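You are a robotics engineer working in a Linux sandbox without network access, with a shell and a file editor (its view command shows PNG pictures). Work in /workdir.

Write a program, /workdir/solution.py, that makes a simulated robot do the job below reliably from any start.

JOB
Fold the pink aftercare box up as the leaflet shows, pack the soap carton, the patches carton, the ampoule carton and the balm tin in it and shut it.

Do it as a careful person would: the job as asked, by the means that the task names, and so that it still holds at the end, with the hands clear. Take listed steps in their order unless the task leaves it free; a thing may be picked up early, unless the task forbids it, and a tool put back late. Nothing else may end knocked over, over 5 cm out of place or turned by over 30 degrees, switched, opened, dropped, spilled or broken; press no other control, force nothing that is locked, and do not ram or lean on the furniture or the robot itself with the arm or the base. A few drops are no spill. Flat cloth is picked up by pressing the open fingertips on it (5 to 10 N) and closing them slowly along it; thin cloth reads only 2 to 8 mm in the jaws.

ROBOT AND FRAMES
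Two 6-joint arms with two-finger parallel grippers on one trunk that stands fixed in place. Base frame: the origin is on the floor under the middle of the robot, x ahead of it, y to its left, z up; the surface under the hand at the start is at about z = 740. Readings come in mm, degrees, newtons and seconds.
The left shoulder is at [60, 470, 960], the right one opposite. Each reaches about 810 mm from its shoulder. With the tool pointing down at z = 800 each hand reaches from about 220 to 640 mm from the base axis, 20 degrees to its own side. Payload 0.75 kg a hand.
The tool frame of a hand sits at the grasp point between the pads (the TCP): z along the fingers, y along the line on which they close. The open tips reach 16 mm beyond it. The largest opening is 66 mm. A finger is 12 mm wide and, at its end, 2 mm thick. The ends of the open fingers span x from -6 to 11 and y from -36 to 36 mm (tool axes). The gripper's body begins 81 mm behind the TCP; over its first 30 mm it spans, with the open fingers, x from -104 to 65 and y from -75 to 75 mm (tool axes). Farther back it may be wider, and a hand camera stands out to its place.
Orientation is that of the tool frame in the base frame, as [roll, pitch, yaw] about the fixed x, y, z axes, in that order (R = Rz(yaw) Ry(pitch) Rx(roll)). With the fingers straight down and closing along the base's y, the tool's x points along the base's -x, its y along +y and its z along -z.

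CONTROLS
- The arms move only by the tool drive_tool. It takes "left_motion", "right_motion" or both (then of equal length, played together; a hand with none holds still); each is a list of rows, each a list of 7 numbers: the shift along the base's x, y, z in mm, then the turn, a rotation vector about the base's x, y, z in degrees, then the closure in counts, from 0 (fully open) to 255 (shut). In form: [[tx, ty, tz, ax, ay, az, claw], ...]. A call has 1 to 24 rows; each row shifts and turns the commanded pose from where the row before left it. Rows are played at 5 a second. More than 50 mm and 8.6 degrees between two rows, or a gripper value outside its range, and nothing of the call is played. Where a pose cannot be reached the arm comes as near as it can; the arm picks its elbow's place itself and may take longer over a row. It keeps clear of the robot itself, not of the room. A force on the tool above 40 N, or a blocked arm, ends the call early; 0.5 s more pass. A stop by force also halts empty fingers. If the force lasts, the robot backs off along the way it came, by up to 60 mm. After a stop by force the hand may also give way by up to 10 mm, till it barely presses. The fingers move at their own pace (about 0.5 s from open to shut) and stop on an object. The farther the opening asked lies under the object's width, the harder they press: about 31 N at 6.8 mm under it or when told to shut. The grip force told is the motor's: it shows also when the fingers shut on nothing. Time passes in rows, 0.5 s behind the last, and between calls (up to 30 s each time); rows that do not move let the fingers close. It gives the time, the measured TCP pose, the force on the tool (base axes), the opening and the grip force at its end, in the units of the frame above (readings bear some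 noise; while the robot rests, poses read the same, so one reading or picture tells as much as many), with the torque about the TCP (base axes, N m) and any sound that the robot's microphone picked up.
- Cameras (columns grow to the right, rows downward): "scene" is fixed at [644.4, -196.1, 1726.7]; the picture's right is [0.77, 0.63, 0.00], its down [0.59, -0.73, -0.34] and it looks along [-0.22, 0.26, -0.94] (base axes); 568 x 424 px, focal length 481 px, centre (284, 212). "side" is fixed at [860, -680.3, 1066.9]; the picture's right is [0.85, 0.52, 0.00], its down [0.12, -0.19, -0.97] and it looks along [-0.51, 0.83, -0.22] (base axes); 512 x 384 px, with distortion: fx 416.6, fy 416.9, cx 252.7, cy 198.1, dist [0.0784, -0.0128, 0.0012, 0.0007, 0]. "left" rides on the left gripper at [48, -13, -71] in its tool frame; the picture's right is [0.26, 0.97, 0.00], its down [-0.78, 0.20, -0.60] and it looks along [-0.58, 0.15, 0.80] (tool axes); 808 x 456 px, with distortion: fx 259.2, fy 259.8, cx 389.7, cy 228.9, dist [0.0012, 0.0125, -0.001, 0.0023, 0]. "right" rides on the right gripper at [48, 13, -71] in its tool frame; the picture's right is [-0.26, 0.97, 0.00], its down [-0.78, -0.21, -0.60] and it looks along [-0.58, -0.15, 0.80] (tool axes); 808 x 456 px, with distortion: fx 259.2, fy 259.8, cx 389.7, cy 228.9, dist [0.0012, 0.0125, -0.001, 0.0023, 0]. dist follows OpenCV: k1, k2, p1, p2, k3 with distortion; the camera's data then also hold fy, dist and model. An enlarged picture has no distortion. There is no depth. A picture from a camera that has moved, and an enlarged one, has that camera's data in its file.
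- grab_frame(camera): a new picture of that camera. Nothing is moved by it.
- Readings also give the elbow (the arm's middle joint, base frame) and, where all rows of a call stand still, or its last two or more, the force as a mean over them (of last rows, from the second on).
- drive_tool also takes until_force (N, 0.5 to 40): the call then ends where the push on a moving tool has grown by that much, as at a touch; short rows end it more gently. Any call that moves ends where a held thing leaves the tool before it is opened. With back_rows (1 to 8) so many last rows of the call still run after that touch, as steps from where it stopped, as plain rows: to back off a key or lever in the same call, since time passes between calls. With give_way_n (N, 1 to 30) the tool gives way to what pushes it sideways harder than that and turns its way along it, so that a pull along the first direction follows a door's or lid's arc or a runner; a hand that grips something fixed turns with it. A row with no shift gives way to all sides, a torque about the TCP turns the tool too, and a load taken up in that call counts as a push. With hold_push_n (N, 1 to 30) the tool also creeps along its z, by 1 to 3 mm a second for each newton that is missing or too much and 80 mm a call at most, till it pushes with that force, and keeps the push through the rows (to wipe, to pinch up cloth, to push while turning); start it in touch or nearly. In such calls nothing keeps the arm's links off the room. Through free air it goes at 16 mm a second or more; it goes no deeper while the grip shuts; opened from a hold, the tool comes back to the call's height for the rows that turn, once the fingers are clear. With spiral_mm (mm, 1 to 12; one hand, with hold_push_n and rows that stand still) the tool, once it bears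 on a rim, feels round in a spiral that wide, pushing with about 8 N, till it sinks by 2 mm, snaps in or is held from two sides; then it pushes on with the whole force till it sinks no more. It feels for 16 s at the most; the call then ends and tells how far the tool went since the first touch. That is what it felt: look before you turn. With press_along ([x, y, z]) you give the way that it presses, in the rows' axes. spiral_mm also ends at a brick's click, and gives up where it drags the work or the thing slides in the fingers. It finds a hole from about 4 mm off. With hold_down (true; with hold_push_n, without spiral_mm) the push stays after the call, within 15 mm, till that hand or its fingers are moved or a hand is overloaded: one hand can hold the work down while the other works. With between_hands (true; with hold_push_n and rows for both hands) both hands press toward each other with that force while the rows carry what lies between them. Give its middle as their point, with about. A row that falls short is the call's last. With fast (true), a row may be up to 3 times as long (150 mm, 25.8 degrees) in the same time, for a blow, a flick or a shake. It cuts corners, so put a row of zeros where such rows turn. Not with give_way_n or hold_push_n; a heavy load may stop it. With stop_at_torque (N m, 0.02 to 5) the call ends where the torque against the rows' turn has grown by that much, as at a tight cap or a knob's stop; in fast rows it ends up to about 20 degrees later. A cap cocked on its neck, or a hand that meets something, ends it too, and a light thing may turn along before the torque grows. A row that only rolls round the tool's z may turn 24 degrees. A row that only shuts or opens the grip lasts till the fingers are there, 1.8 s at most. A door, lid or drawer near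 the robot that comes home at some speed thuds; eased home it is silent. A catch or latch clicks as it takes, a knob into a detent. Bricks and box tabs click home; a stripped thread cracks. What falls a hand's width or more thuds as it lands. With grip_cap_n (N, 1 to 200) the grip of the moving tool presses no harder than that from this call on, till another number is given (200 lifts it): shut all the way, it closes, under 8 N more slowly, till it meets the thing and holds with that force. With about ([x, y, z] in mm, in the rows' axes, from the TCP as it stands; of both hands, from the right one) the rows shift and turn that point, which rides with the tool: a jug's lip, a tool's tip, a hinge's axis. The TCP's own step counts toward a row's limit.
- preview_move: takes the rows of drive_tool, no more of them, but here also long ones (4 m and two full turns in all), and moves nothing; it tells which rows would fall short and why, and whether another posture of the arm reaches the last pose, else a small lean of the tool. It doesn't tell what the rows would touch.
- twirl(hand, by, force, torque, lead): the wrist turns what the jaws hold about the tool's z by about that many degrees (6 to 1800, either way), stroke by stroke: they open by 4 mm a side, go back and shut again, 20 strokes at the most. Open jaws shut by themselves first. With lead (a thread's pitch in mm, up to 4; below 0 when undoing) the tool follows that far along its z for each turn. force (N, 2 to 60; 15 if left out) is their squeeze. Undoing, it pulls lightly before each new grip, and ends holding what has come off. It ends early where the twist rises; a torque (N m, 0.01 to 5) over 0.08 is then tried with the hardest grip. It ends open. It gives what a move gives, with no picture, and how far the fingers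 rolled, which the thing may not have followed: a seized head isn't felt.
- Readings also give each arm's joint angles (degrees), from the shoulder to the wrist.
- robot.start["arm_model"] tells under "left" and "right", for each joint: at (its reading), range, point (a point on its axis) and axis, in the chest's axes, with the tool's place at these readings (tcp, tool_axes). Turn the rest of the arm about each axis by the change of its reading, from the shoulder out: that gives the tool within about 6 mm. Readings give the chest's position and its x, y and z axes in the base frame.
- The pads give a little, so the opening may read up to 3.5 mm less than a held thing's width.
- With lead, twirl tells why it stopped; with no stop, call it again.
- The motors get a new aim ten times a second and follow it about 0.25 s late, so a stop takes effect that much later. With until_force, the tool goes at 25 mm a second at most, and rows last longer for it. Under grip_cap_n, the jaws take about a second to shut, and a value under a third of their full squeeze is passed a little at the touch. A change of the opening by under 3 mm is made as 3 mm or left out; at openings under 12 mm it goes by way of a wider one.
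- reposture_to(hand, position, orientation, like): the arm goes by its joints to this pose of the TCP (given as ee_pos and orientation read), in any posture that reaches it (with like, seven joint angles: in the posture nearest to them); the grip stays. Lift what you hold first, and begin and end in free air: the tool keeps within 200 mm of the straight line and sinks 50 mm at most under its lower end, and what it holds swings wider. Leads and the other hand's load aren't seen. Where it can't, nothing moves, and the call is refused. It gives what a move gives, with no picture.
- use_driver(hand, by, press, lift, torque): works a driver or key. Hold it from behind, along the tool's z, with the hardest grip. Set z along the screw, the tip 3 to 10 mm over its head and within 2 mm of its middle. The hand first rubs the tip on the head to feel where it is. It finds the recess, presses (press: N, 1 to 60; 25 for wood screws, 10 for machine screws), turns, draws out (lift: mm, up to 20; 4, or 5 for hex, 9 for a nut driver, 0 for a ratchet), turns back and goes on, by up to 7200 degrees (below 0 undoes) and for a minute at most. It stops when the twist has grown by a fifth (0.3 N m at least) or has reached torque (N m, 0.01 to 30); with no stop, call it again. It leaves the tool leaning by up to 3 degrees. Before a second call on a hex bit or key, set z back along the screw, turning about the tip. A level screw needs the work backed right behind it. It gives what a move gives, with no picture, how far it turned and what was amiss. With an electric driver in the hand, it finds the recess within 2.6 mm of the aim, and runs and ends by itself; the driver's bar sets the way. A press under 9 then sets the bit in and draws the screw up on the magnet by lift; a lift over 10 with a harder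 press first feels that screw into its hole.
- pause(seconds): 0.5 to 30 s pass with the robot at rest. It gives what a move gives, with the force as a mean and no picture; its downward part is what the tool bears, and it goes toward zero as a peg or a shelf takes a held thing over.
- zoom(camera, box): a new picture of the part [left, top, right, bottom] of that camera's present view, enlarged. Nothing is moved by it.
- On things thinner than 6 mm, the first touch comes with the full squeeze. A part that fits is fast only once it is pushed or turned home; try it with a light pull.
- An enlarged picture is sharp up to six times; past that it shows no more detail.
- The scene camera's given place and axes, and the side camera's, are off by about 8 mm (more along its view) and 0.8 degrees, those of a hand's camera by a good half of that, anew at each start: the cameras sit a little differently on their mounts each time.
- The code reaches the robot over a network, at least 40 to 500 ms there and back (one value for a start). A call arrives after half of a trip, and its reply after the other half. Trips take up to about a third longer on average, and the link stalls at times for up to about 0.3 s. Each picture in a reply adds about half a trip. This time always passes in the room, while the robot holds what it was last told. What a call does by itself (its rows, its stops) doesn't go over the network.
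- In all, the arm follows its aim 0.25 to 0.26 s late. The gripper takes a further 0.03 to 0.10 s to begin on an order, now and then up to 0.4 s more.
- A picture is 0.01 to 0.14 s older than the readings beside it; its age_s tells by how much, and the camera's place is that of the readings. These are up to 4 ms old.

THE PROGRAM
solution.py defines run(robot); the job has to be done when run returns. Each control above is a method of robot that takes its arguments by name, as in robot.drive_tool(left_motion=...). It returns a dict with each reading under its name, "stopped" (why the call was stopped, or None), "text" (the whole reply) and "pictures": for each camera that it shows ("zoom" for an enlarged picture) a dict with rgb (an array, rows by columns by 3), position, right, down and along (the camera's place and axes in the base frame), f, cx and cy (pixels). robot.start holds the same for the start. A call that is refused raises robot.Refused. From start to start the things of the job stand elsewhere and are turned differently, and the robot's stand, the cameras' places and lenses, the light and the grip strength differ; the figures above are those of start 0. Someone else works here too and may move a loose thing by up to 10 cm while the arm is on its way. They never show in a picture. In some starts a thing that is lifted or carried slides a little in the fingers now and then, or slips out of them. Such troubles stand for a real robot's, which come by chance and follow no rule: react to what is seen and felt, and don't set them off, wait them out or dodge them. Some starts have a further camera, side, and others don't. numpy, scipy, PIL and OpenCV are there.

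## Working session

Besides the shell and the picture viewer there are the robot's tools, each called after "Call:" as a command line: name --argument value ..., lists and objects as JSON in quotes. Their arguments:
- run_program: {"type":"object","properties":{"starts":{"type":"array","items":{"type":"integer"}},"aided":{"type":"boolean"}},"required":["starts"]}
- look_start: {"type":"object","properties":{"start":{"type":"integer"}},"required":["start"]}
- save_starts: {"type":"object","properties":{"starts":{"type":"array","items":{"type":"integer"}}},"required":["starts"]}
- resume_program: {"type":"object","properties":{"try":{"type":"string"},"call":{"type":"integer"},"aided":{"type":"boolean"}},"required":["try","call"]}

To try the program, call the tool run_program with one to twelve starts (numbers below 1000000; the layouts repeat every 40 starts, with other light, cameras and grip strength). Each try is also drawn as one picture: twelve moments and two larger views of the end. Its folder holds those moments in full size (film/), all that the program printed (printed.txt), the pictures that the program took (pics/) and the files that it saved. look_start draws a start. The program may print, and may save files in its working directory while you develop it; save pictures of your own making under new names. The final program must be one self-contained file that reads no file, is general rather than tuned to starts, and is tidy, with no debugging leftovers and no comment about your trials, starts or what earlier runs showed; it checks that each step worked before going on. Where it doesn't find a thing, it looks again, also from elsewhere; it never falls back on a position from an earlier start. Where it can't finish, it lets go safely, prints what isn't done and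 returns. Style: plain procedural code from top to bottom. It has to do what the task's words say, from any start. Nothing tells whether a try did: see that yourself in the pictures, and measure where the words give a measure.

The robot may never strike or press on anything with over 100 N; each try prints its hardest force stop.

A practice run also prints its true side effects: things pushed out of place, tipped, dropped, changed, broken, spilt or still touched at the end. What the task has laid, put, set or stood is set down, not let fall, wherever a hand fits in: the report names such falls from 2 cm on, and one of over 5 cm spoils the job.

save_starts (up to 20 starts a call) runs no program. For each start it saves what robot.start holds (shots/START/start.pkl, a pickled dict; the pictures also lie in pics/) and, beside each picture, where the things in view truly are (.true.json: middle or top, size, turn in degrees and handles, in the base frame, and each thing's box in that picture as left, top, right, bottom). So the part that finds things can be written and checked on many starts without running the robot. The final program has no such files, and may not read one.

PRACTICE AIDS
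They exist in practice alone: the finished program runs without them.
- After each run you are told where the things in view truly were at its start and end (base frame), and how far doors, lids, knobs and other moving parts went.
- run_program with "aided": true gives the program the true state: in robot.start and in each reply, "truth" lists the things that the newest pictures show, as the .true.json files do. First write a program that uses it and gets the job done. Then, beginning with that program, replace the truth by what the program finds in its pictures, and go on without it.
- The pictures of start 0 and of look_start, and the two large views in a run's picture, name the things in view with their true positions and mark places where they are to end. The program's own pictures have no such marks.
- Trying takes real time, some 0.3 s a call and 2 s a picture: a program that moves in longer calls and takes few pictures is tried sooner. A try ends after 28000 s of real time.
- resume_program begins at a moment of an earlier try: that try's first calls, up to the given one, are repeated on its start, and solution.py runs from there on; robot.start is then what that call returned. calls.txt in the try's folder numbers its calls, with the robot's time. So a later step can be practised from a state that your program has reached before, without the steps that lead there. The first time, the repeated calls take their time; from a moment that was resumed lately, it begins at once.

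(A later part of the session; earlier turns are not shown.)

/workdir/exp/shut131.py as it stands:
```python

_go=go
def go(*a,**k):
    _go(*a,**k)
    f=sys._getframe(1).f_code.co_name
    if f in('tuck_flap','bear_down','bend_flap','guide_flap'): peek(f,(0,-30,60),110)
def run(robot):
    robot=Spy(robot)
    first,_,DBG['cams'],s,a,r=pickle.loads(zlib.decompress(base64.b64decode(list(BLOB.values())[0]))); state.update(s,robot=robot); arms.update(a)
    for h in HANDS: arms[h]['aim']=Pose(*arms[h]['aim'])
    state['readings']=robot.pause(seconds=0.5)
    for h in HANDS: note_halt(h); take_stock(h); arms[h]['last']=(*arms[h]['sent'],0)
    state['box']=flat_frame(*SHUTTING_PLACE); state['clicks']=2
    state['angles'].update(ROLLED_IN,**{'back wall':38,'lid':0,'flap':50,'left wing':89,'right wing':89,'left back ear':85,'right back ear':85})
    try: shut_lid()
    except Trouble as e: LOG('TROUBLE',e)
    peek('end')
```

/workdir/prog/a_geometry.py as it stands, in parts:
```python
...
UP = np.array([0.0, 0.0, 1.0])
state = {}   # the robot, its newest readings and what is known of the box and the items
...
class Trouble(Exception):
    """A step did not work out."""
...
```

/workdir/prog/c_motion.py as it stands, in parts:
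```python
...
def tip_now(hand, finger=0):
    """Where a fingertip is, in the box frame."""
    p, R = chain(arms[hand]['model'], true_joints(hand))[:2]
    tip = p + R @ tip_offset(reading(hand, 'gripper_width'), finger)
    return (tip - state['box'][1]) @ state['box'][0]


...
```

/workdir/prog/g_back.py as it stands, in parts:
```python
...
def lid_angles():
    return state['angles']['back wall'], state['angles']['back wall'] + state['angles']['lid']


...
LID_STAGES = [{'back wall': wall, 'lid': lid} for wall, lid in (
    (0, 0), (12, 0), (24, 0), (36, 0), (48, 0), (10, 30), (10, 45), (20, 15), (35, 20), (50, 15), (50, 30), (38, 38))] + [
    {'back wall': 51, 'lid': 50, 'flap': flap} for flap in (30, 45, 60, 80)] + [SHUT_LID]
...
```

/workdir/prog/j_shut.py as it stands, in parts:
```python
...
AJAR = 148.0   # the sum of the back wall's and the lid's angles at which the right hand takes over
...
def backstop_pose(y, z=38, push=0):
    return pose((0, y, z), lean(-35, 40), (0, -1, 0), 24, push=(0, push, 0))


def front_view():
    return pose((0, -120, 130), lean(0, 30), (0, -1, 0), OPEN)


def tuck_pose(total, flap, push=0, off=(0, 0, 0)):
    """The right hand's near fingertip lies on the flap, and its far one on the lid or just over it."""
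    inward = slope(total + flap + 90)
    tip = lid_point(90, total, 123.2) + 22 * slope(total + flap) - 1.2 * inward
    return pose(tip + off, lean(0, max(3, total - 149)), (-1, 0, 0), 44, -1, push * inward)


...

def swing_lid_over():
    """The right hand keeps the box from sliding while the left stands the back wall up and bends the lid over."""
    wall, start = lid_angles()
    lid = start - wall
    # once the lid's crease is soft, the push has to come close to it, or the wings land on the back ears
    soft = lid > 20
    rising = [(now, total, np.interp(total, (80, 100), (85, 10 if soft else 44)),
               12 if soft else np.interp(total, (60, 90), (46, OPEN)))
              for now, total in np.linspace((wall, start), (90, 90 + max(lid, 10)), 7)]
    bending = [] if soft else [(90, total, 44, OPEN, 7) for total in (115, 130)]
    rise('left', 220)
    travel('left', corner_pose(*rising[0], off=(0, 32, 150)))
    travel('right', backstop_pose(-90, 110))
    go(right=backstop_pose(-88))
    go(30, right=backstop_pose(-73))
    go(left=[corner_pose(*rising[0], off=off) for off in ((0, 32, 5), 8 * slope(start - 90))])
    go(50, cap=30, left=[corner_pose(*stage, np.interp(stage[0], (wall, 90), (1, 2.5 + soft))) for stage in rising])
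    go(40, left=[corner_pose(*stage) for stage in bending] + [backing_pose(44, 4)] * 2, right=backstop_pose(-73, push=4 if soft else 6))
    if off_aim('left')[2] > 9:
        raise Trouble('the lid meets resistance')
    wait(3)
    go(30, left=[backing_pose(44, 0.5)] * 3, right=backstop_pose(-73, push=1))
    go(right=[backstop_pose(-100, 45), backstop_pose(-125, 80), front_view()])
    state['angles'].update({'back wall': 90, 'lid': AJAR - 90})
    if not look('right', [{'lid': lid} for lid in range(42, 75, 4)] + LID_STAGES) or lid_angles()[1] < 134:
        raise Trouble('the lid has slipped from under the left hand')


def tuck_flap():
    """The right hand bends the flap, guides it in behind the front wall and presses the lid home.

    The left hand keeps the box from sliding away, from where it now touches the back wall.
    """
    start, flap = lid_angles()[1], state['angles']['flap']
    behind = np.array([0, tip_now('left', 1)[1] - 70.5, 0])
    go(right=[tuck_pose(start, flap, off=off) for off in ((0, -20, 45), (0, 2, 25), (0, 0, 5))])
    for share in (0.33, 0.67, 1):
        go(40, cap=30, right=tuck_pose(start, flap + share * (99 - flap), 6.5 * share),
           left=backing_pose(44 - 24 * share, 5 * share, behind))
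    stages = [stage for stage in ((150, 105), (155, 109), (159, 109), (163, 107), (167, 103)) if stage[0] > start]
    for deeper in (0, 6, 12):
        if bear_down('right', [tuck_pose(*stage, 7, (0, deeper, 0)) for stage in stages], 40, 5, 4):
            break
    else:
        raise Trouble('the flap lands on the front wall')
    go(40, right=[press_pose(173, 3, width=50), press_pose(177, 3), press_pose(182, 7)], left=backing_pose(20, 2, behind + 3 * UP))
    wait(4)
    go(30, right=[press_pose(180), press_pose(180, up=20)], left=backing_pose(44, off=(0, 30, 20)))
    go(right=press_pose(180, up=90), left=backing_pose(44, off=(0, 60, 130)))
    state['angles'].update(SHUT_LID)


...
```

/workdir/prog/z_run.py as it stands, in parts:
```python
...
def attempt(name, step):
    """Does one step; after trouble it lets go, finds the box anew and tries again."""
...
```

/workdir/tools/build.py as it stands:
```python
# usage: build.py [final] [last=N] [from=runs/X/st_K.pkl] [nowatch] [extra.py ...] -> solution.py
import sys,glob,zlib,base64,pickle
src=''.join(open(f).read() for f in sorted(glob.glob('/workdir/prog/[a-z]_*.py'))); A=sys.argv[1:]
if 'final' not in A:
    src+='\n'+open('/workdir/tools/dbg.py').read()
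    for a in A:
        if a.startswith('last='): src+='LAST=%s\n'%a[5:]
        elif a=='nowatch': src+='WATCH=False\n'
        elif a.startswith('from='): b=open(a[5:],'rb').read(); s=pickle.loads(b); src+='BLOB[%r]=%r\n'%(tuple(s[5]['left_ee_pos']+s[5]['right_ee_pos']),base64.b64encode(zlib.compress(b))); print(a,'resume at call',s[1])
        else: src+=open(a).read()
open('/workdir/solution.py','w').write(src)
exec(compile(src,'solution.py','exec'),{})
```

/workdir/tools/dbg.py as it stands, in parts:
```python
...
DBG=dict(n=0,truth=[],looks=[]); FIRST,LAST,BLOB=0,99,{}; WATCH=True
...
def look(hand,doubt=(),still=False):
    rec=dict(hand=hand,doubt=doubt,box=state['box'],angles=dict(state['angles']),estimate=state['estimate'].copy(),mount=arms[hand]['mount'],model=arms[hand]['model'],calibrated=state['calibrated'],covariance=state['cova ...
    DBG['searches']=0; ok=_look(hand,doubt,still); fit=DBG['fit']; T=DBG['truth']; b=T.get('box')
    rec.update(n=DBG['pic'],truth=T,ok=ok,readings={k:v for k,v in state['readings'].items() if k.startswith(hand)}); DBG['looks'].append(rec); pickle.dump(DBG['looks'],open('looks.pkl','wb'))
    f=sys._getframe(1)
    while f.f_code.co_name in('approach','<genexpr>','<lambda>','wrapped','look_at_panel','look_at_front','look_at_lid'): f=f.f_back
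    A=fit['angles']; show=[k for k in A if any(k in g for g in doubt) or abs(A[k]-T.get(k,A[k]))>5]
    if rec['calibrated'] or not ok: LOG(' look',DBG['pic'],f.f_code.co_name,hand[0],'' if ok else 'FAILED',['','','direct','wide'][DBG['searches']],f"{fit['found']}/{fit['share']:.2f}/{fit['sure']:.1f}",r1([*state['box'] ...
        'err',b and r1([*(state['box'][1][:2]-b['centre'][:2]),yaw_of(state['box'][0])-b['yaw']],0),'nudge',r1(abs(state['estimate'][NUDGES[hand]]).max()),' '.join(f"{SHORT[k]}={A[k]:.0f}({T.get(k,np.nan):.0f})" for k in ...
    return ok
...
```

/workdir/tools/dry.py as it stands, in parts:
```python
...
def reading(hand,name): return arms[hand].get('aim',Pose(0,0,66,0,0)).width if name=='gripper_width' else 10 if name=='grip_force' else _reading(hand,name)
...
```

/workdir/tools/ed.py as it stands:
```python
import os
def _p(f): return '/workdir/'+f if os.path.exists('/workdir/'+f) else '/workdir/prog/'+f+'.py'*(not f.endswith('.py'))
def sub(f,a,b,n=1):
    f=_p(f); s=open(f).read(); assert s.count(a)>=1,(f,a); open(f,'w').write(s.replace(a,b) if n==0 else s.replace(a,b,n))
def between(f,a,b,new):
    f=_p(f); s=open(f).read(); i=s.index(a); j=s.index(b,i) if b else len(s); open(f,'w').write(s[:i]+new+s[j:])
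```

View /tmp/a.png

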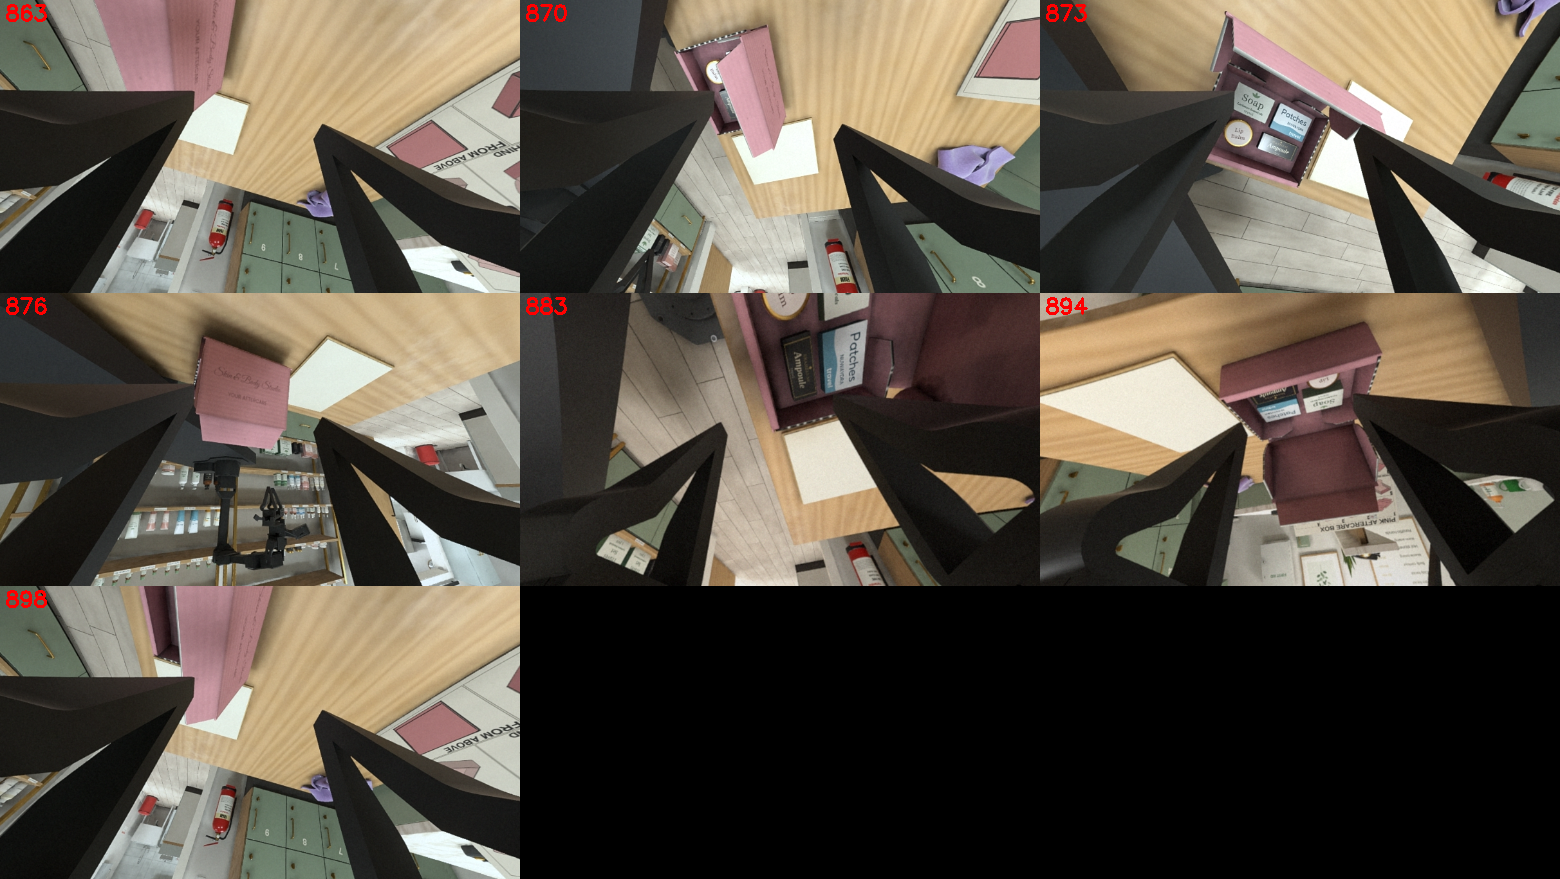

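```bash
cd /workdir && python - <<'EOF'
exec(open('tools/ed.py').read())
sub('j_shut','''    go(right=[backstop_pose(-100, 45), backstop_pose(-125, 80), front_view()])
    state['angles'].update({'back wall': 90, 'lid': AJAR - 90})
    if not look('right', [{'lid': lid} for lid in range(42, 75, 4)] + LID_STAGES) or lid_angles()[1] < 134:
        raise Trouble('the lid has slipped from under the left hand')
''','''    go(right=[backstop_pose(-100, 45), backstop_pose(-125, 80), front_view()])
    look_at_ajar_lid()


def bend_flap(behind):
    """The right hand bends the flap down, and feels by its spring whether the fingertip has stayed on it.

    The left hand eases off the lid at first: a lid that sinks takes the flap from under that fingertip.
    """
    for ease in (2, 5, 7):
        total, flap = lid_angles()[1], state['angles']['flap']
        over = [tuck_pose(total, flap, off=off) for off in ((0, -20, 45), (0, 2, 25), (0, 0, 5))]
        go(right=over)
        for share, r, up in ((0.33, 44, ease), (0.67, 32, ease), (1, 20, 0)):
            go(40, cap=30, right=tuck_pose(total, flap + share * (99 - flap), 6.5 * share),
               left=backing_pose(r, 5 * share, behind + up * UP))
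        if reading('right', 'grip_force') > 0.8:
            return
        go(40, right=over[0], left=backing_pose(44, 0.5, behind + 3 * UP))
        go(right=front_view())
        look_at_ajar_lid()
        go(30, left=backing_pose(44, 0.5, behind + 3 * UP))
        look_at_ajar_lid()
    raise Trouble('the fingertip slides off the flap')
''')
sub('j_shut','''def swing_lid_over():''','''def look_at_ajar_lid():
    state['angles'].update({'back wall': 90, 'lid': AJAR - 90})
    if not look('right', [{'lid': lid} for lid in range(42, 75, 4)] + LID_STAGES) or lid_angles()[1] < 134:
        raise Trouble('the lid has slipped from under the left hand')


def swing_lid_over():''')
sub('j_shut','''    start, flap = lid_angles()[1], state['angles']['flap']
    behind = np.array([0, tip_now('left', 1)[1] - 70.5, 0])
    go(right=[tuck_pose(start, flap, off=off) for off in ((0, -20, 45), (0, 2, 25), (0, 0, 5))])
    for share in (0.33, 0.67, 1):
        go(40, cap=30, right=tuck_pose(start, flap + share * (99 - flap), 6.5 * share),
           left=backing_pose(44 - 24 * share, 5 * share, behind))
''','''    behind = np.array([0, tip_now('left', 1)[1] - 70.5, 0])
    bend_flap(behind)
    start = lid_angles()[1]
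''')
EOF
sed -i "s/LOG(' look',DBG/LOG(' look',DBG/; s/'look_at_front','look_at_lid')/'look_at_front','look_at_lid','look_at_ajar_lid')/" tools/dbg.py
cat > exp/fault1.py <<'EOF'

# fault: in the first bending the left hand goes 7 mm too low
_bp=backing_pose; DBG['bends']=0
def backing_pose(r,push=0,off=(0,0,0)):
    f=sys._getframe(1)
    if f.f_code.co_name=='bend_flap' and f.f_locals['ease']==2 and push>1: off=off-(7 if r>25 else 2)*UP
    return _bp(r,push,off)
EOF
sed -i "s/if f in('tuck_flap','bear_down','bend_flap','guide_flap')/if f in('bear_down','bend_flap')/" exp/shut131.py
python tools/build.py from=runs/101_start131/st_1.pkl exp/shut131.py exp/fault1.py
```

```text
from=runs/101_start131/st_1.pkl resume at call 39
```

Call:
resume_program --try "100_start131" --call 810 --aided true

```text
start 131: the program ran to its end; ended at 1887 s after 94 calls; force stops 0; side effects: none; picture: runs/107_start131/film.png
truly, at the start (base frame, mm): pink aftercare box middle [328.0, 122.0, 741.0], turned -19.0 degrees; soap carton middle [445.0, -97.0, 758.0], turned -42.0 degrees; pink aftercare box inside top [328.0, 124.0, 743.0], turned -19.0 degrees; patches carton middle [593.0, -82.0, 757.0], turned -42.0 degrees; ampoule carton middle [519.0, -15.0, 757.0], turned -42.0 degrees; balm tin middle [519.0, -164.0, 757.0], turned -42.0 degrees; pink aftercare box back wall middle [357.0, 210.0, 741.0], turned to -0.0 degrees (shut 90.0, open 0.0); pink aftercare box left side middle [222.0, 158.0, 741.0], turned to -0.0 degrees (shut 90.0, open 0.0); pink aftercare box front wall middle [298.0, 35.0, 741.0], turned to -0.0 degrees (shut 90.0, open 0.0); pink aftercare box left back ear middle [251.0, 245.0, 741.0], turned to 0.0 degrees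 (shut 90.0, open 0.0); pink aftercare box right side middle [434.0, 86.0, 741.0], turned to -0.0 degrees (shut 90.0, open 0.0); pink aftercare box right back ear middle [463.0, 173.0, 741.0], turned to 0.0 degrees (shut 90.0, open 0.0); pink aftercare box wall top middle [289.0, 8.0, 741.0], turned to -0.0 degrees (shut 90.0, open 0.0); pink aftercare box left front ear middle [192.0, 71.0, 741.0], turned to -0.0 degrees (shut 90.0, open 0.0); pink aftercare box lid middle [385.0, 292.0, 741.0], turned to -0.0 degrees (shut 90.0, open 0.0); pink aftercare box right front ear middle [404.0, -1.0, 741.0], turned to -0.0 degrees (shut 90.0, open 0.0)
truly, at the end (base frame, mm): pink aftercare box middle [332.0, 32.0, 741.0], turned -42.0 degrees; soap carton middle [329.0, 79.0, 753.0], turned -42.0 degrees; pink aftercare box inside top [333.0, 34.0, 743.0], turned -42.0 degrees; patches carton middle [382.0, 27.0, 752.0], turned -43.0 degrees; ampoule carton middle [347.0, -6.0, 752.0], turned -41.0 degrees; balm tin middle [291.0, 40.0, 752.0], turned -30.0 degrees; pink aftercare box left back ear middle [331.0, 119.0, 767.0], turned to 89.4 degrees (shut 90.0, open 0.0); pink aftercare box left lid wing middle [274.0, 91.0, 772.0], turned to 87.9 degrees (shut 90.0, open 0.0); pink aftercare box left side middle [268.0, 91.0, 767.0], turned to 89.6 degrees (shut 90.0, open 0.0); pink aftercare box back wall middle [377.0, 83.0, 767.0], turned to 87.6 degrees (shut 90.0, open 0.0); pink aftercare box lid middle [337.0, 38.0, 791.0], turned to 94.0 degrees (shut 90.0, open 0.0); pink aftercare box right front ear middle [332.0, -53.0, 767.0], turned to 89.6 degrees (shut 90.0, open 0.0); pink aftercare box wall top middle [289.0, -15.0, 792.0], turned to 93.7 degrees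 (shut 90.0, open 0.0); pink aftercare box right back ear middle [418.0, 41.0, 767.0], turned to 89.4 degrees (shut 90.0, open 0.0); pink aftercare box right side middle [396.0, -26.0, 767.0], turned to 89.7 degrees (shut 90.0, open 0.0); pink aftercare box right lid wing middle [396.0, -19.0, 772.0], turned to 89.7 degrees (shut 90.0, open 0.0)
truly, parts that move: pink aftercare box back wall turns from 90 (shut) to 0 (open) degrees: -0 at the start, -0 to 90.5 on the way, 87.6 at the end; pink aftercare box left side turns from 90 (shut) to 0 (open) degrees: -0 at the start, -0 to 89.7 on the way, 89.6 at the end; pink aftercare box front wall turns from 90 (shut) to 0 (open) degrees: -0 at the start, -0 to 90.5 on the way, 89.5 at the end; pink aftercare box left back ear turns from 90 (shut) to 0 (open) degrees: 0 at the start, 0 to 91.8 on the way, 89.4 at the end; pink aftercare box right side turns from 90 (shut) to 0 (open) degrees: -0 at the start, -0 to 89.7 on the way, 89.7 at the end; pink aftercare box right back ear turns from 90 (shut) to 0 (open) degrees: 0 at the start, 0 to 91.9 on the way, 89.4 at the end; pink aftercare box wall top turns from 90 (shut) to 0 (open) degrees: -0 at the start, -0 to 93.7 on the way, 93.7 at the end; pink aftercare box left front ear turns from 90 (shut) to 0 (open) degrees: -0 at the start, -0 to -0 on the way, -0 at the end
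```

```bash
cd /workdir; sed -E 's/ (wt|fw|iw|rfe|lfe|rbe|lbe|rw|lw|ls|rs)[0-9]+//g' runs/107_start131/log.txt; grep bend_flap runs/107_start131/trace.txt | cut -c1-200
```

```text
 look 7 shut_lid r  direct 263/0.87/0.7 [347,56,-42] err [-2,3,0] nudge 0.1 fl=55(54)
 look 11 shut_lid l   163/0.99/0.8 [346,56,-42] err [-3,3,0] nudge 0.2 bw=38(38) lid=-1(-1) fl=54(54)
   ~ swing_lid_over 20 bw90 lid56 fl54 [351,55,-42,0]
 look 24 swing_lid_over r   134/0.97/0.8 [349,59,-42] err [-2,4,-0] nudge 0.0 rbe=85(90) bw=90(90) lid=59(58) fl=53(54)
   swing_lid_over 24 ->  
   ~ bend_flap 26 fl54 bw90 lid59 [351,55,-42,0]
   ~ bend_flap 28 fl57 bw90 lid63 [351,54,-42,0]
   ~ bend_flap 30 bw86 fl62 lid70 [349,52,-42,0]
   ~ bend_flap 32 bw90 lid66 fl56 [344,47,-42,0]
   ~ bend_flap 34 bw87 fl56 lid52 [343,45,-42,0]
   ~ bend_flap 36 bw87 lid52 fl56 [343,45,-42,0]
 look 38 bend_flap r   141/0.95/0.7 [341,49,-42] err [-2,4,-0] nudge 0.1 bw=91(87) lid=48(52) fl=55(56)
   ~ bend_flap 40 bw88 lid52 fl56 [336,38,-43,0]
 look 42 bend_flap r   152/0.96/0.6 [334,42,-42] err [-2,4,1] nudge 0.3 bw=91(88) lid=49(51) fl=55(56)
   ~ bend_flap 44 fl56 bw88 lid51 [336,38,-43,0]
   ~ bend_flap 46 fl59 bw88 lid56 [334,36,-43,0]
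   ~ bend_flap 48 fl78 bw83 lid60 [332,34,-42,0]
   ~ bend_flap 50 fl98 bw82 lid61 [331,33,-42,0]
   ~ bear_down 52 fl107 bw84 lid67 [332,33,-42,0]
   ~ bear_down 54 fl109 bw85 lid71 [333,34,-42,0]
   ~ bear_down 56 fl112 bw85 lid73 [333,34,-42,0]
   ~ bear_down 58 fl116 bw86 lid75 [333,34,-42,0]
   ~ bear_down 60 fl114 bw86 lid75 [333,34,-42,0]
   ~ bear_down 62 fl114 bw88 lid77 [333,34,-42,0]
   ~ tuck_flap 65 bw90 fl88 lid93 [332,34,-42,0]
   tuck_flap 67 ->  
 look 71 shut_lid l   90/0.96/1.9 [335,36,-42] err [3,2,-0] nudge 0.0 bw=83(88) lid=97(94) fl=85(86)
 look 75 settle_front r   155/0.97/0.7 [331,39,-42] err [-1,5,-0] nudge 0.5 
   land_on_ridge 78 right -61 -> -60 
   ~ settle_front 81 fl84 lid94 [332,34,-42,0]
   ~ settle_front 83 fl84 lid94 [332,33,-42,0]
   ~ settle_front 85 fl84 lid94 [332,33,-42,0]
   ~ settle_front 87 fl84 lid94 [332,33,-42,0]
 look 92 shut_lid l   88/0.99/2.2 [334,35,-42] err [2,3,-0] nudge 0.0 wt=84(94) bw=84(88) lid=96(94) fl=85(84)
   ~ end 94 bw88 lid94 [332,32,-42,0]
25 bend_flap  r [-0.3,-38.4,113.5] off [-0.3,-0.2,-1.1] F [-0,2,2] w 43.8/44 g 0.0
27 bend_flap  l [-0.3,47.4,50.3] off [-0.3,1.2,-1.2] F [-6,1,4] w 56.7/57 g 0.9 r [-0.3,-36.2,102.2] off [-0.3,-0.7,-2.2] F [3,-13,1] w 44.1/44 g 1.2
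29 bend_flap  l [-0,51.8,49.2] off [-0.1,0.5,-1.5] F [-3,3,3] w 42.3/42 g 0.8 r [-0.3,-30.7,98.7] off [-0.3,0.7,-1.2] F [3,-17,2] w 44.4/44 g 2.6
31 bend_flap  l [-3,46.6,49.9] off [-2.6,-9.9,-3.3] F [-1,2,3] w 26.7/26 g 0.2 r [6.6,-20.2,97.8] off [6.5,6,1] F [2,-11,-0] w 43.8/44 g 0.0
33 bend_flap  l [-2.7,46.6,56.5] off [-2.6,0.4,-3] F [7,2,-3] w 56.7/57 g 0.0 r [-0.3,-58.8,154.9] off [-0.3,-0.8,0.3] F [-3,12,-0] w 43.8/44 g 0.1
35 bend_flap  r [-1.5,-121.2,130.4] off [-1.5,-1.2,0.4] F [-3,6,-1] w 65.7/66 g 0.0
39 bend_flap  l [-2.2,47.6,57.2] off [-2.2,1.4,-2.3] F [5,1,-3] w 56.7/57 g 0.0
43 bend_flap  r [-0.4,-27.3,133.2] off [-0.4,-0.4,-0.8] F [-1,1,2] w 43.8/44 g 0.1
45 bend_flap  l [-2.1,47,59.1] off [-2,0.8,-2.4] F [8,2,-3] w 56.7/57 g 0.0 r [-0.4,-26.4,120.8] off [-0.4,-1.3,-2.9] F [-1,1,3] w 43.8/44 g 0.1
47 bend_flap  l [-2.8,51.6,58] off [-2.7,0.3,-2.8] F [-5,4,3] w 41.7/42 g 1.3 r [0.3,-19.2,119.6] off [0.3,2.6,0.5] F [-0,-3,5] w 44.4/44 g 2.6
49 bend_flap  l [-2.8,56.4,55.5] off [-2.5,-0,0.4] F [-7,6,9] w 27.3/26 g 2.8 r [0.5,-16.3,116.5] off [0.5,1.3,1.2] F [1,-11,4] w 44.7/44 g 3.7
```

View /workdir/runs/107_start131/film.png

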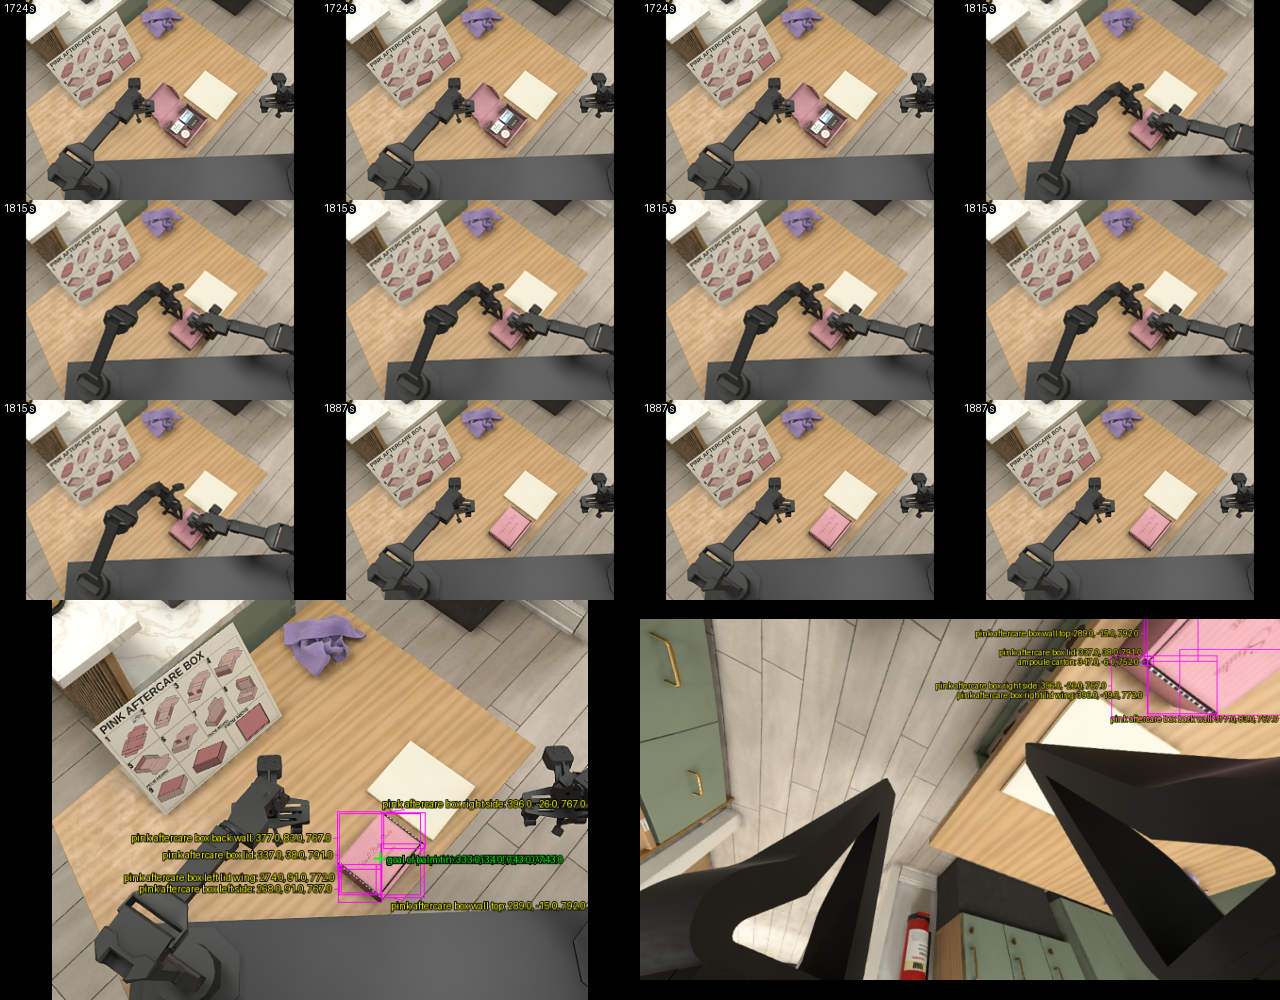

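```bash
cd /workdir && python - <<'EOF'
exec(open('tools/ed.py').read())
sub('j_shut','''    for ease in (2, 5, 7):
        total, flap = lid_angles()[1], state['angles']['flap']
        over = [tuck_pose(total, flap, off=off) for off in ((0, -20, 45), (0, 2, 25), (0, 0, 5))]
        go(right=over)
        for share, r, up in ((0.33, 44, ease), (0.67, 32, ease), (1, 20, 0)):
            go(40, cap=30, right=tuck_pose(total, flap + share * (99 - flap), 6.5 * share),
               left=backing_pose(r, 5 * share, behind + up * UP))
        if reading('right', 'grip_force') > 0.8:
            return
        go(40, right=over[0], left=backing_pose(44, 0.5, behind + 3 * UP))
        go(right=front_view())
        look_at_ajar_lid()
        go(30, left=backing_pose(44, 0.5, behind + 3 * UP))
        look_at_ajar_lid()
    raise Trouble('the fingertip slides off the flap')
''','''    total, flap = lid_angles()[1], state['angles']['flap']
    over = [tuck_pose(total, flap, off=off) for off in ((0, -20, 45), (0, 2, 25), (0, 0, 5))]
    go(right=over)
    for share, r, up in ((0.33, 44, ease), (0.67, 32, ease), (1, 20, 0)):
        go(40, cap=30, right=tuck_pose(total, flap + share * (99 - flap), 6.5 * share),
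           left=backing_pose(r, 5 * share, behind + up * UP))
    if reading('right', 'grip_force') > 0.8:
        return True
    go(40, right=over[0], left=backing_pose(44, 0.5, behind + 3 * UP))
    go(right=front_view())
    look_at_ajar_lid()
    return False
''')
sub('j_shut','''def bend_flap(behind):
    """The right hand bends the flap down, and feels by its spring whether the fingertip has stayed on it.

    The left hand eases off the lid at first: a lid that sinks takes the flap from under that fingertip.
''','''def bend_flap(behind, ease):
    """The right hand bends the flap down. Returns whether the fingertip then still feels the flap's spring.

    At first the left hand eases off by that many mm, for a lid that sinks takes the flap from under the fingertip.
''')
sub('j_shut','''    bend_flap(behind)
''','''    if not bend_flap(behind, 2):
        go(30, left=backing_pose(44, 0.5, behind + 3 * UP))
        look_at_ajar_lid()
        if not bend_flap(behind, 5):
            raise Trouble('the fingertip slides off the flap')
''')
EOF
python tools/build.py from=runs/101_start131/st_1.pkl exp/shut131.py
```

```text
from=runs/101_start131/st_1.pkl resume at call 39
```

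Call:
resume_program --try "100_start131" --call 810 --aided true

```text
start 131: the program ran to its end; ended at 1864 s after 76 calls; force stops 0; side effects: none; picture: runs/108_start131/film.png
truly, at the start (base frame, mm): pink aftercare box middle [328.0, 122.0, 741.0], turned -19.0 degrees; soap carton middle [445.0, -97.0, 758.0], turned -42.0 degrees; pink aftercare box inside top [328.0, 124.0, 743.0], turned -19.0 degrees; patches carton middle [593.0, -82.0, 757.0], turned -42.0 degrees; ampoule carton middle [519.0, -15.0, 757.0], turned -42.0 degrees; balm tin middle [519.0, -164.0, 757.0], turned -42.0 degrees; pink aftercare box back wall middle [357.0, 210.0, 741.0], turned to -0.0 degrees (shut 90.0, open 0.0); pink aftercare box left side middle [222.0, 158.0, 741.0], turned to -0.0 degrees (shut 90.0, open 0.0); pink aftercare box front wall middle [298.0, 35.0, 741.0], turned to -0.0 degrees (shut 90.0, open 0.0); pink aftercare box left back ear middle [251.0, 245.0, 741.0], turned to 0.0 degrees (shut 90.0, open 0.0); pink aftercare box right side middle [434.0, 86.0, 741.0], turned to -0.0 degrees (shut 90.0, open 0.0); pink aftercare box right back ear middle [463.0, 173.0, 741.0], turned to 0.0 degrees (shut 90.0, open 0.0); pink aftercare box wall top middle [289.0, 8.0, 741.0], turned to -0.0 degrees (shut 90.0, open 0.0); pink aftercare box left front ear middle [192.0, 71.0, 741.0], turned to -0.0 degrees (shut 90.0, open 0.0); pink aftercare box lid middle [385.0, 292.0, 741.0], turned to -0.0 degrees (shut 90.0, open 0.0); pink aftercare box right front ear middle [404.0, -1.0, 741.0], turned to -0.0 degrees (shut 90.0, open 0.0)
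truly, at the end (base frame, mm): pink aftercare box middle [342.0, 48.0, 741.0], turned -43.0 degrees; soap carton middle [338.0, 93.0, 753.0], turned -43.0 degrees; pink aftercare box inside top [344.0, 50.0, 743.0], turned -43.0 degrees; patches carton middle [392.0, 41.0, 752.0], turned -44.0 degrees; ampoule carton middle [357.0, 9.0, 752.0], turned -42.0 degrees; balm tin middle [302.0, 55.0, 752.0], turned -30.0 degrees; pink aftercare box left back ear middle [343.0, 134.0, 767.0], turned to 89.4 degrees (shut 90.0, open 0.0); pink aftercare box left lid wing middle [284.0, 108.0, 773.0], turned to 87.9 degrees (shut 90.0, open 0.0); pink aftercare box left side middle [279.0, 107.0, 767.0], turned to 89.6 degrees (shut 90.0, open 0.0); pink aftercare box back wall middle [388.0, 98.0, 767.0], turned to 87.5 degrees (shut 90.0, open 0.0); pink aftercare box lid middle [347.0, 54.0, 792.0], turned to 93.0 degrees (shut 90.0, open 0.0); pink aftercare box right back ear middle [428.0, 56.0, 767.0], turned to 89.4 degrees (shut 90.0, open 0.0); pink aftercare box right front ear middle [342.0, -37.0, 767.0], turned to 89.6 degrees (shut 90.0, open 0.0); pink aftercare box wall top middle [299.0, 2.0, 792.0], turned to 91.8 degrees (shut 90.0, open 0.0); pink aftercare box lid flap middle [305.0, 8.0, 770.0], turned to 86.7 degrees (shut 90.0, open 0.0); pink aftercare box inner wall middle [302.0, 4.0, 767.0], turned to 87.4 degrees (shut 90.0, open 0.0)
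truly, parts that move: pink aftercare box back wall turns from 90 (shut) to 0 (open) degrees: -0 at the start, -0 to 90.5 on the way, 87.5 at the end; pink aftercare box left side turns from 90 (shut) to 0 (open) degrees: -0 at the start, -0 to 89.6 on the way, 89.6 at the end; pink aftercare box front wall turns from 90 (shut) to 0 (open) degrees: -0 at the start, -0 to 90.5 on the way, 89.4 at the end; pink aftercare box left back ear turns from 90 (shut) to 0 (open) degrees: 0 at the start, 0 to 90.1 on the way, 89.4 at the end; pink aftercare box right side turns from 90 (shut) to 0 (open) degrees: -0 at the start, -0 to 89.6 on the way, 89.6 at the end; pink aftercare box right back ear turns from 90 (shut) to 0 (open) degrees: 0 at the start, 0 to 90.1 on the way, 89.4 at the end; pink aftercare box wall top turns from 90 (shut) to 0 (open) degrees: -0 at the start, -0 to 93.1 on the way, 91.8 at the end; pink aftercare box left front ear turns from 90 (shut) to 0 (open) degrees: -0 at the start, -0 to -0 on the way, -0 at the end
```

```bash
cd /workdir; sed -E 's/ (wt|fw|iw|rfe|lfe|rbe|lbe|rw|lw|ls|rs)[0-9]+//g' runs/108_start131/log.txt; grep bend_flap runs/108_start131/trace.txt | cut -c1-200
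cat > exp/fault2.py <<'EOF'

# fault: in the first two bendings the left hand goes too low
_bp=backing_pose; DBG['bends']=0
def backing_pose(r,push=0,off=(0,0,0)):
    f=sys._getframe(1)
    if f.f_code.co_name=='bend_flap' and push>1:
        DBG['bends']+=1
        if DBG['bends']<=3: off=off-(7 if r>25 else 2)*UP
        elif DBG['bends']<=6: off=off-(13 if r>25 else 3)*UP
    return _bp(r,push,off)
def shut_lid_(f=shut_lid):
    state['guesses']=LID_STAGES; attempt('shut the lid',f)
shut_lid=shut_lid_
EOF
python tools/build.py from=runs/101_start131/st_1.pkl exp/shut131.py exp/fault2.py
```

```text
 look 7 shut_lid r  direct 262/0.87/0.7 [347,55,-42] err [-2,2,0] nudge 0.0 fl=62(54)
 look 11 shut_lid l   165/0.98/0.8 [347,55,-42] err [-2,2,0] nudge 0.2 bw=38(38) lid=-1(-1) fl=55(54)
   ~ swing_lid_over 20 bw90 lid58 fl54 [350,55,-42,0]
 look 24 swing_lid_over r   132/0.96/0.8 [348,58,-42] err [-2,3,0] nudge 0.0 rbe=85(90) bw=89(90) lid=60(58) fl=53(54)
   swing_lid_over 24 ->  
   ~ bend_flap 26 fl54 bw90 lid58 [350,55,-42,0]
   ~ bend_flap 28 fl70 bw90 lid59 [350,55,-42,0]
   ~ bend_flap 30 fl96 bw90 lid58 [348,53,-42,0]
   ~ bend_flap 32 fl119 bw90 lid57 [346,51,-42,0]
   ~ bear_down 34 fl124 bw90 lid57 [346,51,-42,0]
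   ~ bear_down 36 fl124 bw90 lid58 [346,51,-42,0]
   ~ bear_down 38 fl124 bw90 lid58 [346,51,-42,0]
   ~ bear_down 40 fl126 bw90 lid64 [346,51,-42,0]
   ~ bear_down 42 fl125 bw90 lid68 [346,50,-42,0]
   ~ bear_down 44 fl124 bw90 lid73 [344,50,-42,0]
   ~ tuck_flap 47 bw90 fl88 lid93 [343,49,-43,0]
   tuck_flap 49 ->  
 look 53 shut_lid l   88/0.94/1.8 [344,51,-43] err [1,2,-0] nudge 0.0 bw=82(88) lid=97(92) fl=85(87)
 look 57 settle_front r   156/0.97/0.7 [341,55,-43] err [-2,6,-0] nudge 0.5 
   land_on_ridge 60 right -61 -> -60 
   ~ settle_front 63 fl86 lid93 [343,49,-43,0]
   ~ settle_front 65 fl86 lid93 [343,49,-43,0]
   ~ settle_front 67 fl86 lid93 [343,49,-43,0]
   ~ settle_front 69 fl86 lid93 [343,49,-43,0]
 look 74 shut_lid l   89/0.98/2.2 [344,52,-43] err [2,4,-0] nudge 0.0 wt=84(92) bw=84(88) lid=96(93) fl=85(87)
   ~ end 76 bw88 lid93 fl87 [342,48,-43,0]
25 bend_flap  r [-0.3,-38.6,113.8] off [-0.3,-0.6,-0.7] F [-1,1,2] w 43.8/44 g 0.0
27 bend_flap  l [-2.6,48.3,55.3] off [-2.5,1.7,-3.2] F [8,3,-4] w 56.7/57 g 0.2 r [-0.7,-36.2,103.1] off [-0.7,-0.7,-1.3] F [3,-12,2] w 44.1/44 g 0.6
29 bend_flap  l [-4.3,49.8,54.5] off [-4,-1.9,-3.2] F [-7,2,4] w 41.4/42 g 0.5 r [-0.8,-30.4,99.5] off [-0.8,0.8,-0.5] F [2,-15,3] w 44.4/44 g 1.6
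31 bend_flap  l [-3.3,51.9,53.6] off [-3,-5,-1.5] F [-6,3,5] w 27.0/26 g 1.5 r [-0.5,-24.6,97.8] off [-0.5,1.8,0.9] F [1,-12,2] w 44.4/44 g 1.9
from=runs/101_start131/st_1.pkl resume at call 39
```

Call:
resume_program --try "100_start131" --call 810 --aided true

```text
start 131: the program ran to its end; ended at 1997 s after 151 calls; force stops 0; side effects: none; picture: runs/109_start131/film.png
truly, at the start (base frame, mm): pink aftercare box middle [328.0, 122.0, 741.0], turned -19.0 degrees; soap carton middle [445.0, -97.0, 758.0], turned -42.0 degrees; pink aftercare box inside top [328.0, 124.0, 743.0], turned -19.0 degrees; patches carton middle [593.0, -82.0, 757.0], turned -42.0 degrees; ampoule carton middle [519.0, -15.0, 757.0], turned -42.0 degrees; balm tin middle [519.0, -164.0, 757.0], turned -42.0 degrees; pink aftercare box back wall middle [357.0, 210.0, 741.0], turned to -0.0 degrees (shut 90.0, open 0.0); pink aftercare box left side middle [222.0, 158.0, 741.0], turned to -0.0 degrees (shut 90.0, open 0.0); pink aftercare box front wall middle [298.0, 35.0, 741.0], turned to -0.0 degrees (shut 90.0, open 0.0); pink aftercare box left back ear middle [251.0, 245.0, 741.0], turned to 0.0 degrees (shut 90.0, open 0.0); pink aftercare box right side middle [434.0, 86.0, 741.0], turned to -0.0 degrees (shut 90.0, open 0.0); pink aftercare box right back ear middle [463.0, 173.0, 741.0], turned to 0.0 degrees (shut 90.0, open 0.0); pink aftercare box wall top middle [289.0, 8.0, 741.0], turned to -0.0 degrees (shut 90.0, open 0.0); pink aftercare box left front ear middle [192.0, 71.0, 741.0], turned to -0.0 degrees (shut 90.0, open 0.0); pink aftercare box lid middle [385.0, 292.0, 741.0], turned to -0.0 degrees (shut 90.0, open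 0.0); pink aftercare box right front ear middle [404.0, -1.0, 741.0], turned to -0.0 degrees (shut 90.0, open 0.0)
truly, at the end (base frame, mm): pink aftercare box middle [347.0, 46.0, 741.0], turned -43.0 degrees; soap carton middle [347.0, 94.0, 753.0], turned -43.0 degrees; pink aftercare box inside top [348.0, 47.0, 743.0], turned -43.0 degrees; patches carton middle [399.0, 42.0, 752.0], turned -44.0 degrees; ampoule carton middle [363.0, 8.0, 752.0], turned -42.0 degrees; balm tin middle [309.0, 56.0, 752.0], turned -31.0 degrees; pink aftercare box left back ear middle [348.0, 132.0, 767.0], turned to 89.4 degrees (shut 90.0, open 0.0); pink aftercare box left lid wing middle [289.0, 106.0, 773.0], turned to 87.9 degrees (shut 90.0, open 0.0); pink aftercare box left side middle [283.0, 105.0, 767.0], turned to 89.5 degrees (shut 90.0, open 0.0); pink aftercare box back wall middle [393.0, 96.0, 767.0], turned to 87.5 degrees (shut 90.0, open 0.0); pink aftercare box lid middle [352.0, 51.0, 792.0], turned to 93.0 degrees (shut 90.0, open 0.0); pink aftercare box right front ear middle [346.0, -40.0, 767.0], turned to 89.6 degrees (shut 90.0, open 0.0); pink aftercare box right back ear middle [433.0, 53.0, 767.0], turned to 89.4 degrees (shut 90.0, open 0.0); pink aftercare box wall top middle [304.0, 0.0, 792.0], turned to 91.0 degrees (shut 90.0, open 0.0); pink aftercare box lid flap middle [309.0, 6.0, 770.0], turned to 86.7 degrees (shut 90.0, open 0.0); pink aftercare box inner wall middle [306.0, 2.0, 767.0], turned to 88.2 degrees (shut 90.0, open 0.0)
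truly, parts that move: pink aftercare box back wall turns from 90 (shut) to 0 (open) degrees: -0 at the start, -0 to 90.5 on the way, 87.5 at the end; pink aftercare box left side turns from 90 (shut) to 0 (open) degrees: -0 at the start, -0 to 89.6 on the way, 89.5 at the end; pink aftercare box front wall turns from 90 (shut) to 0 (open) degrees: -0 at the start, -0 to 90.5 on the way, 89.4 at the end; pink aftercare box left back ear turns from 90 (shut) to 0 (open) degrees: 0 at the start, 0 to 90.1 on the way, 89.4 at the end; pink aftercare box right side turns from 90 (shut) to 0 (open) degrees: -0 at the start, -0 to 89.6 on the way, 89.6 at the end; pink aftercare box right back ear turns from 90 (shut) to 0 (open) degrees: 0 at the start, 0 to 90.1 on the way, 89.4 at the end; pink aftercare box wall top turns from 90 (shut) to 0 (open) degrees: -0 at the start, -0 to 92.2 on the way, 91 at the end; pink aftercare box left front ear turns from 90 (shut) to 0 (open) degrees: -0 at the start, -0 to 89.6 on the way, 89.6 at the end
Could not shut the lid: the lid has slipped from under the left hand
```

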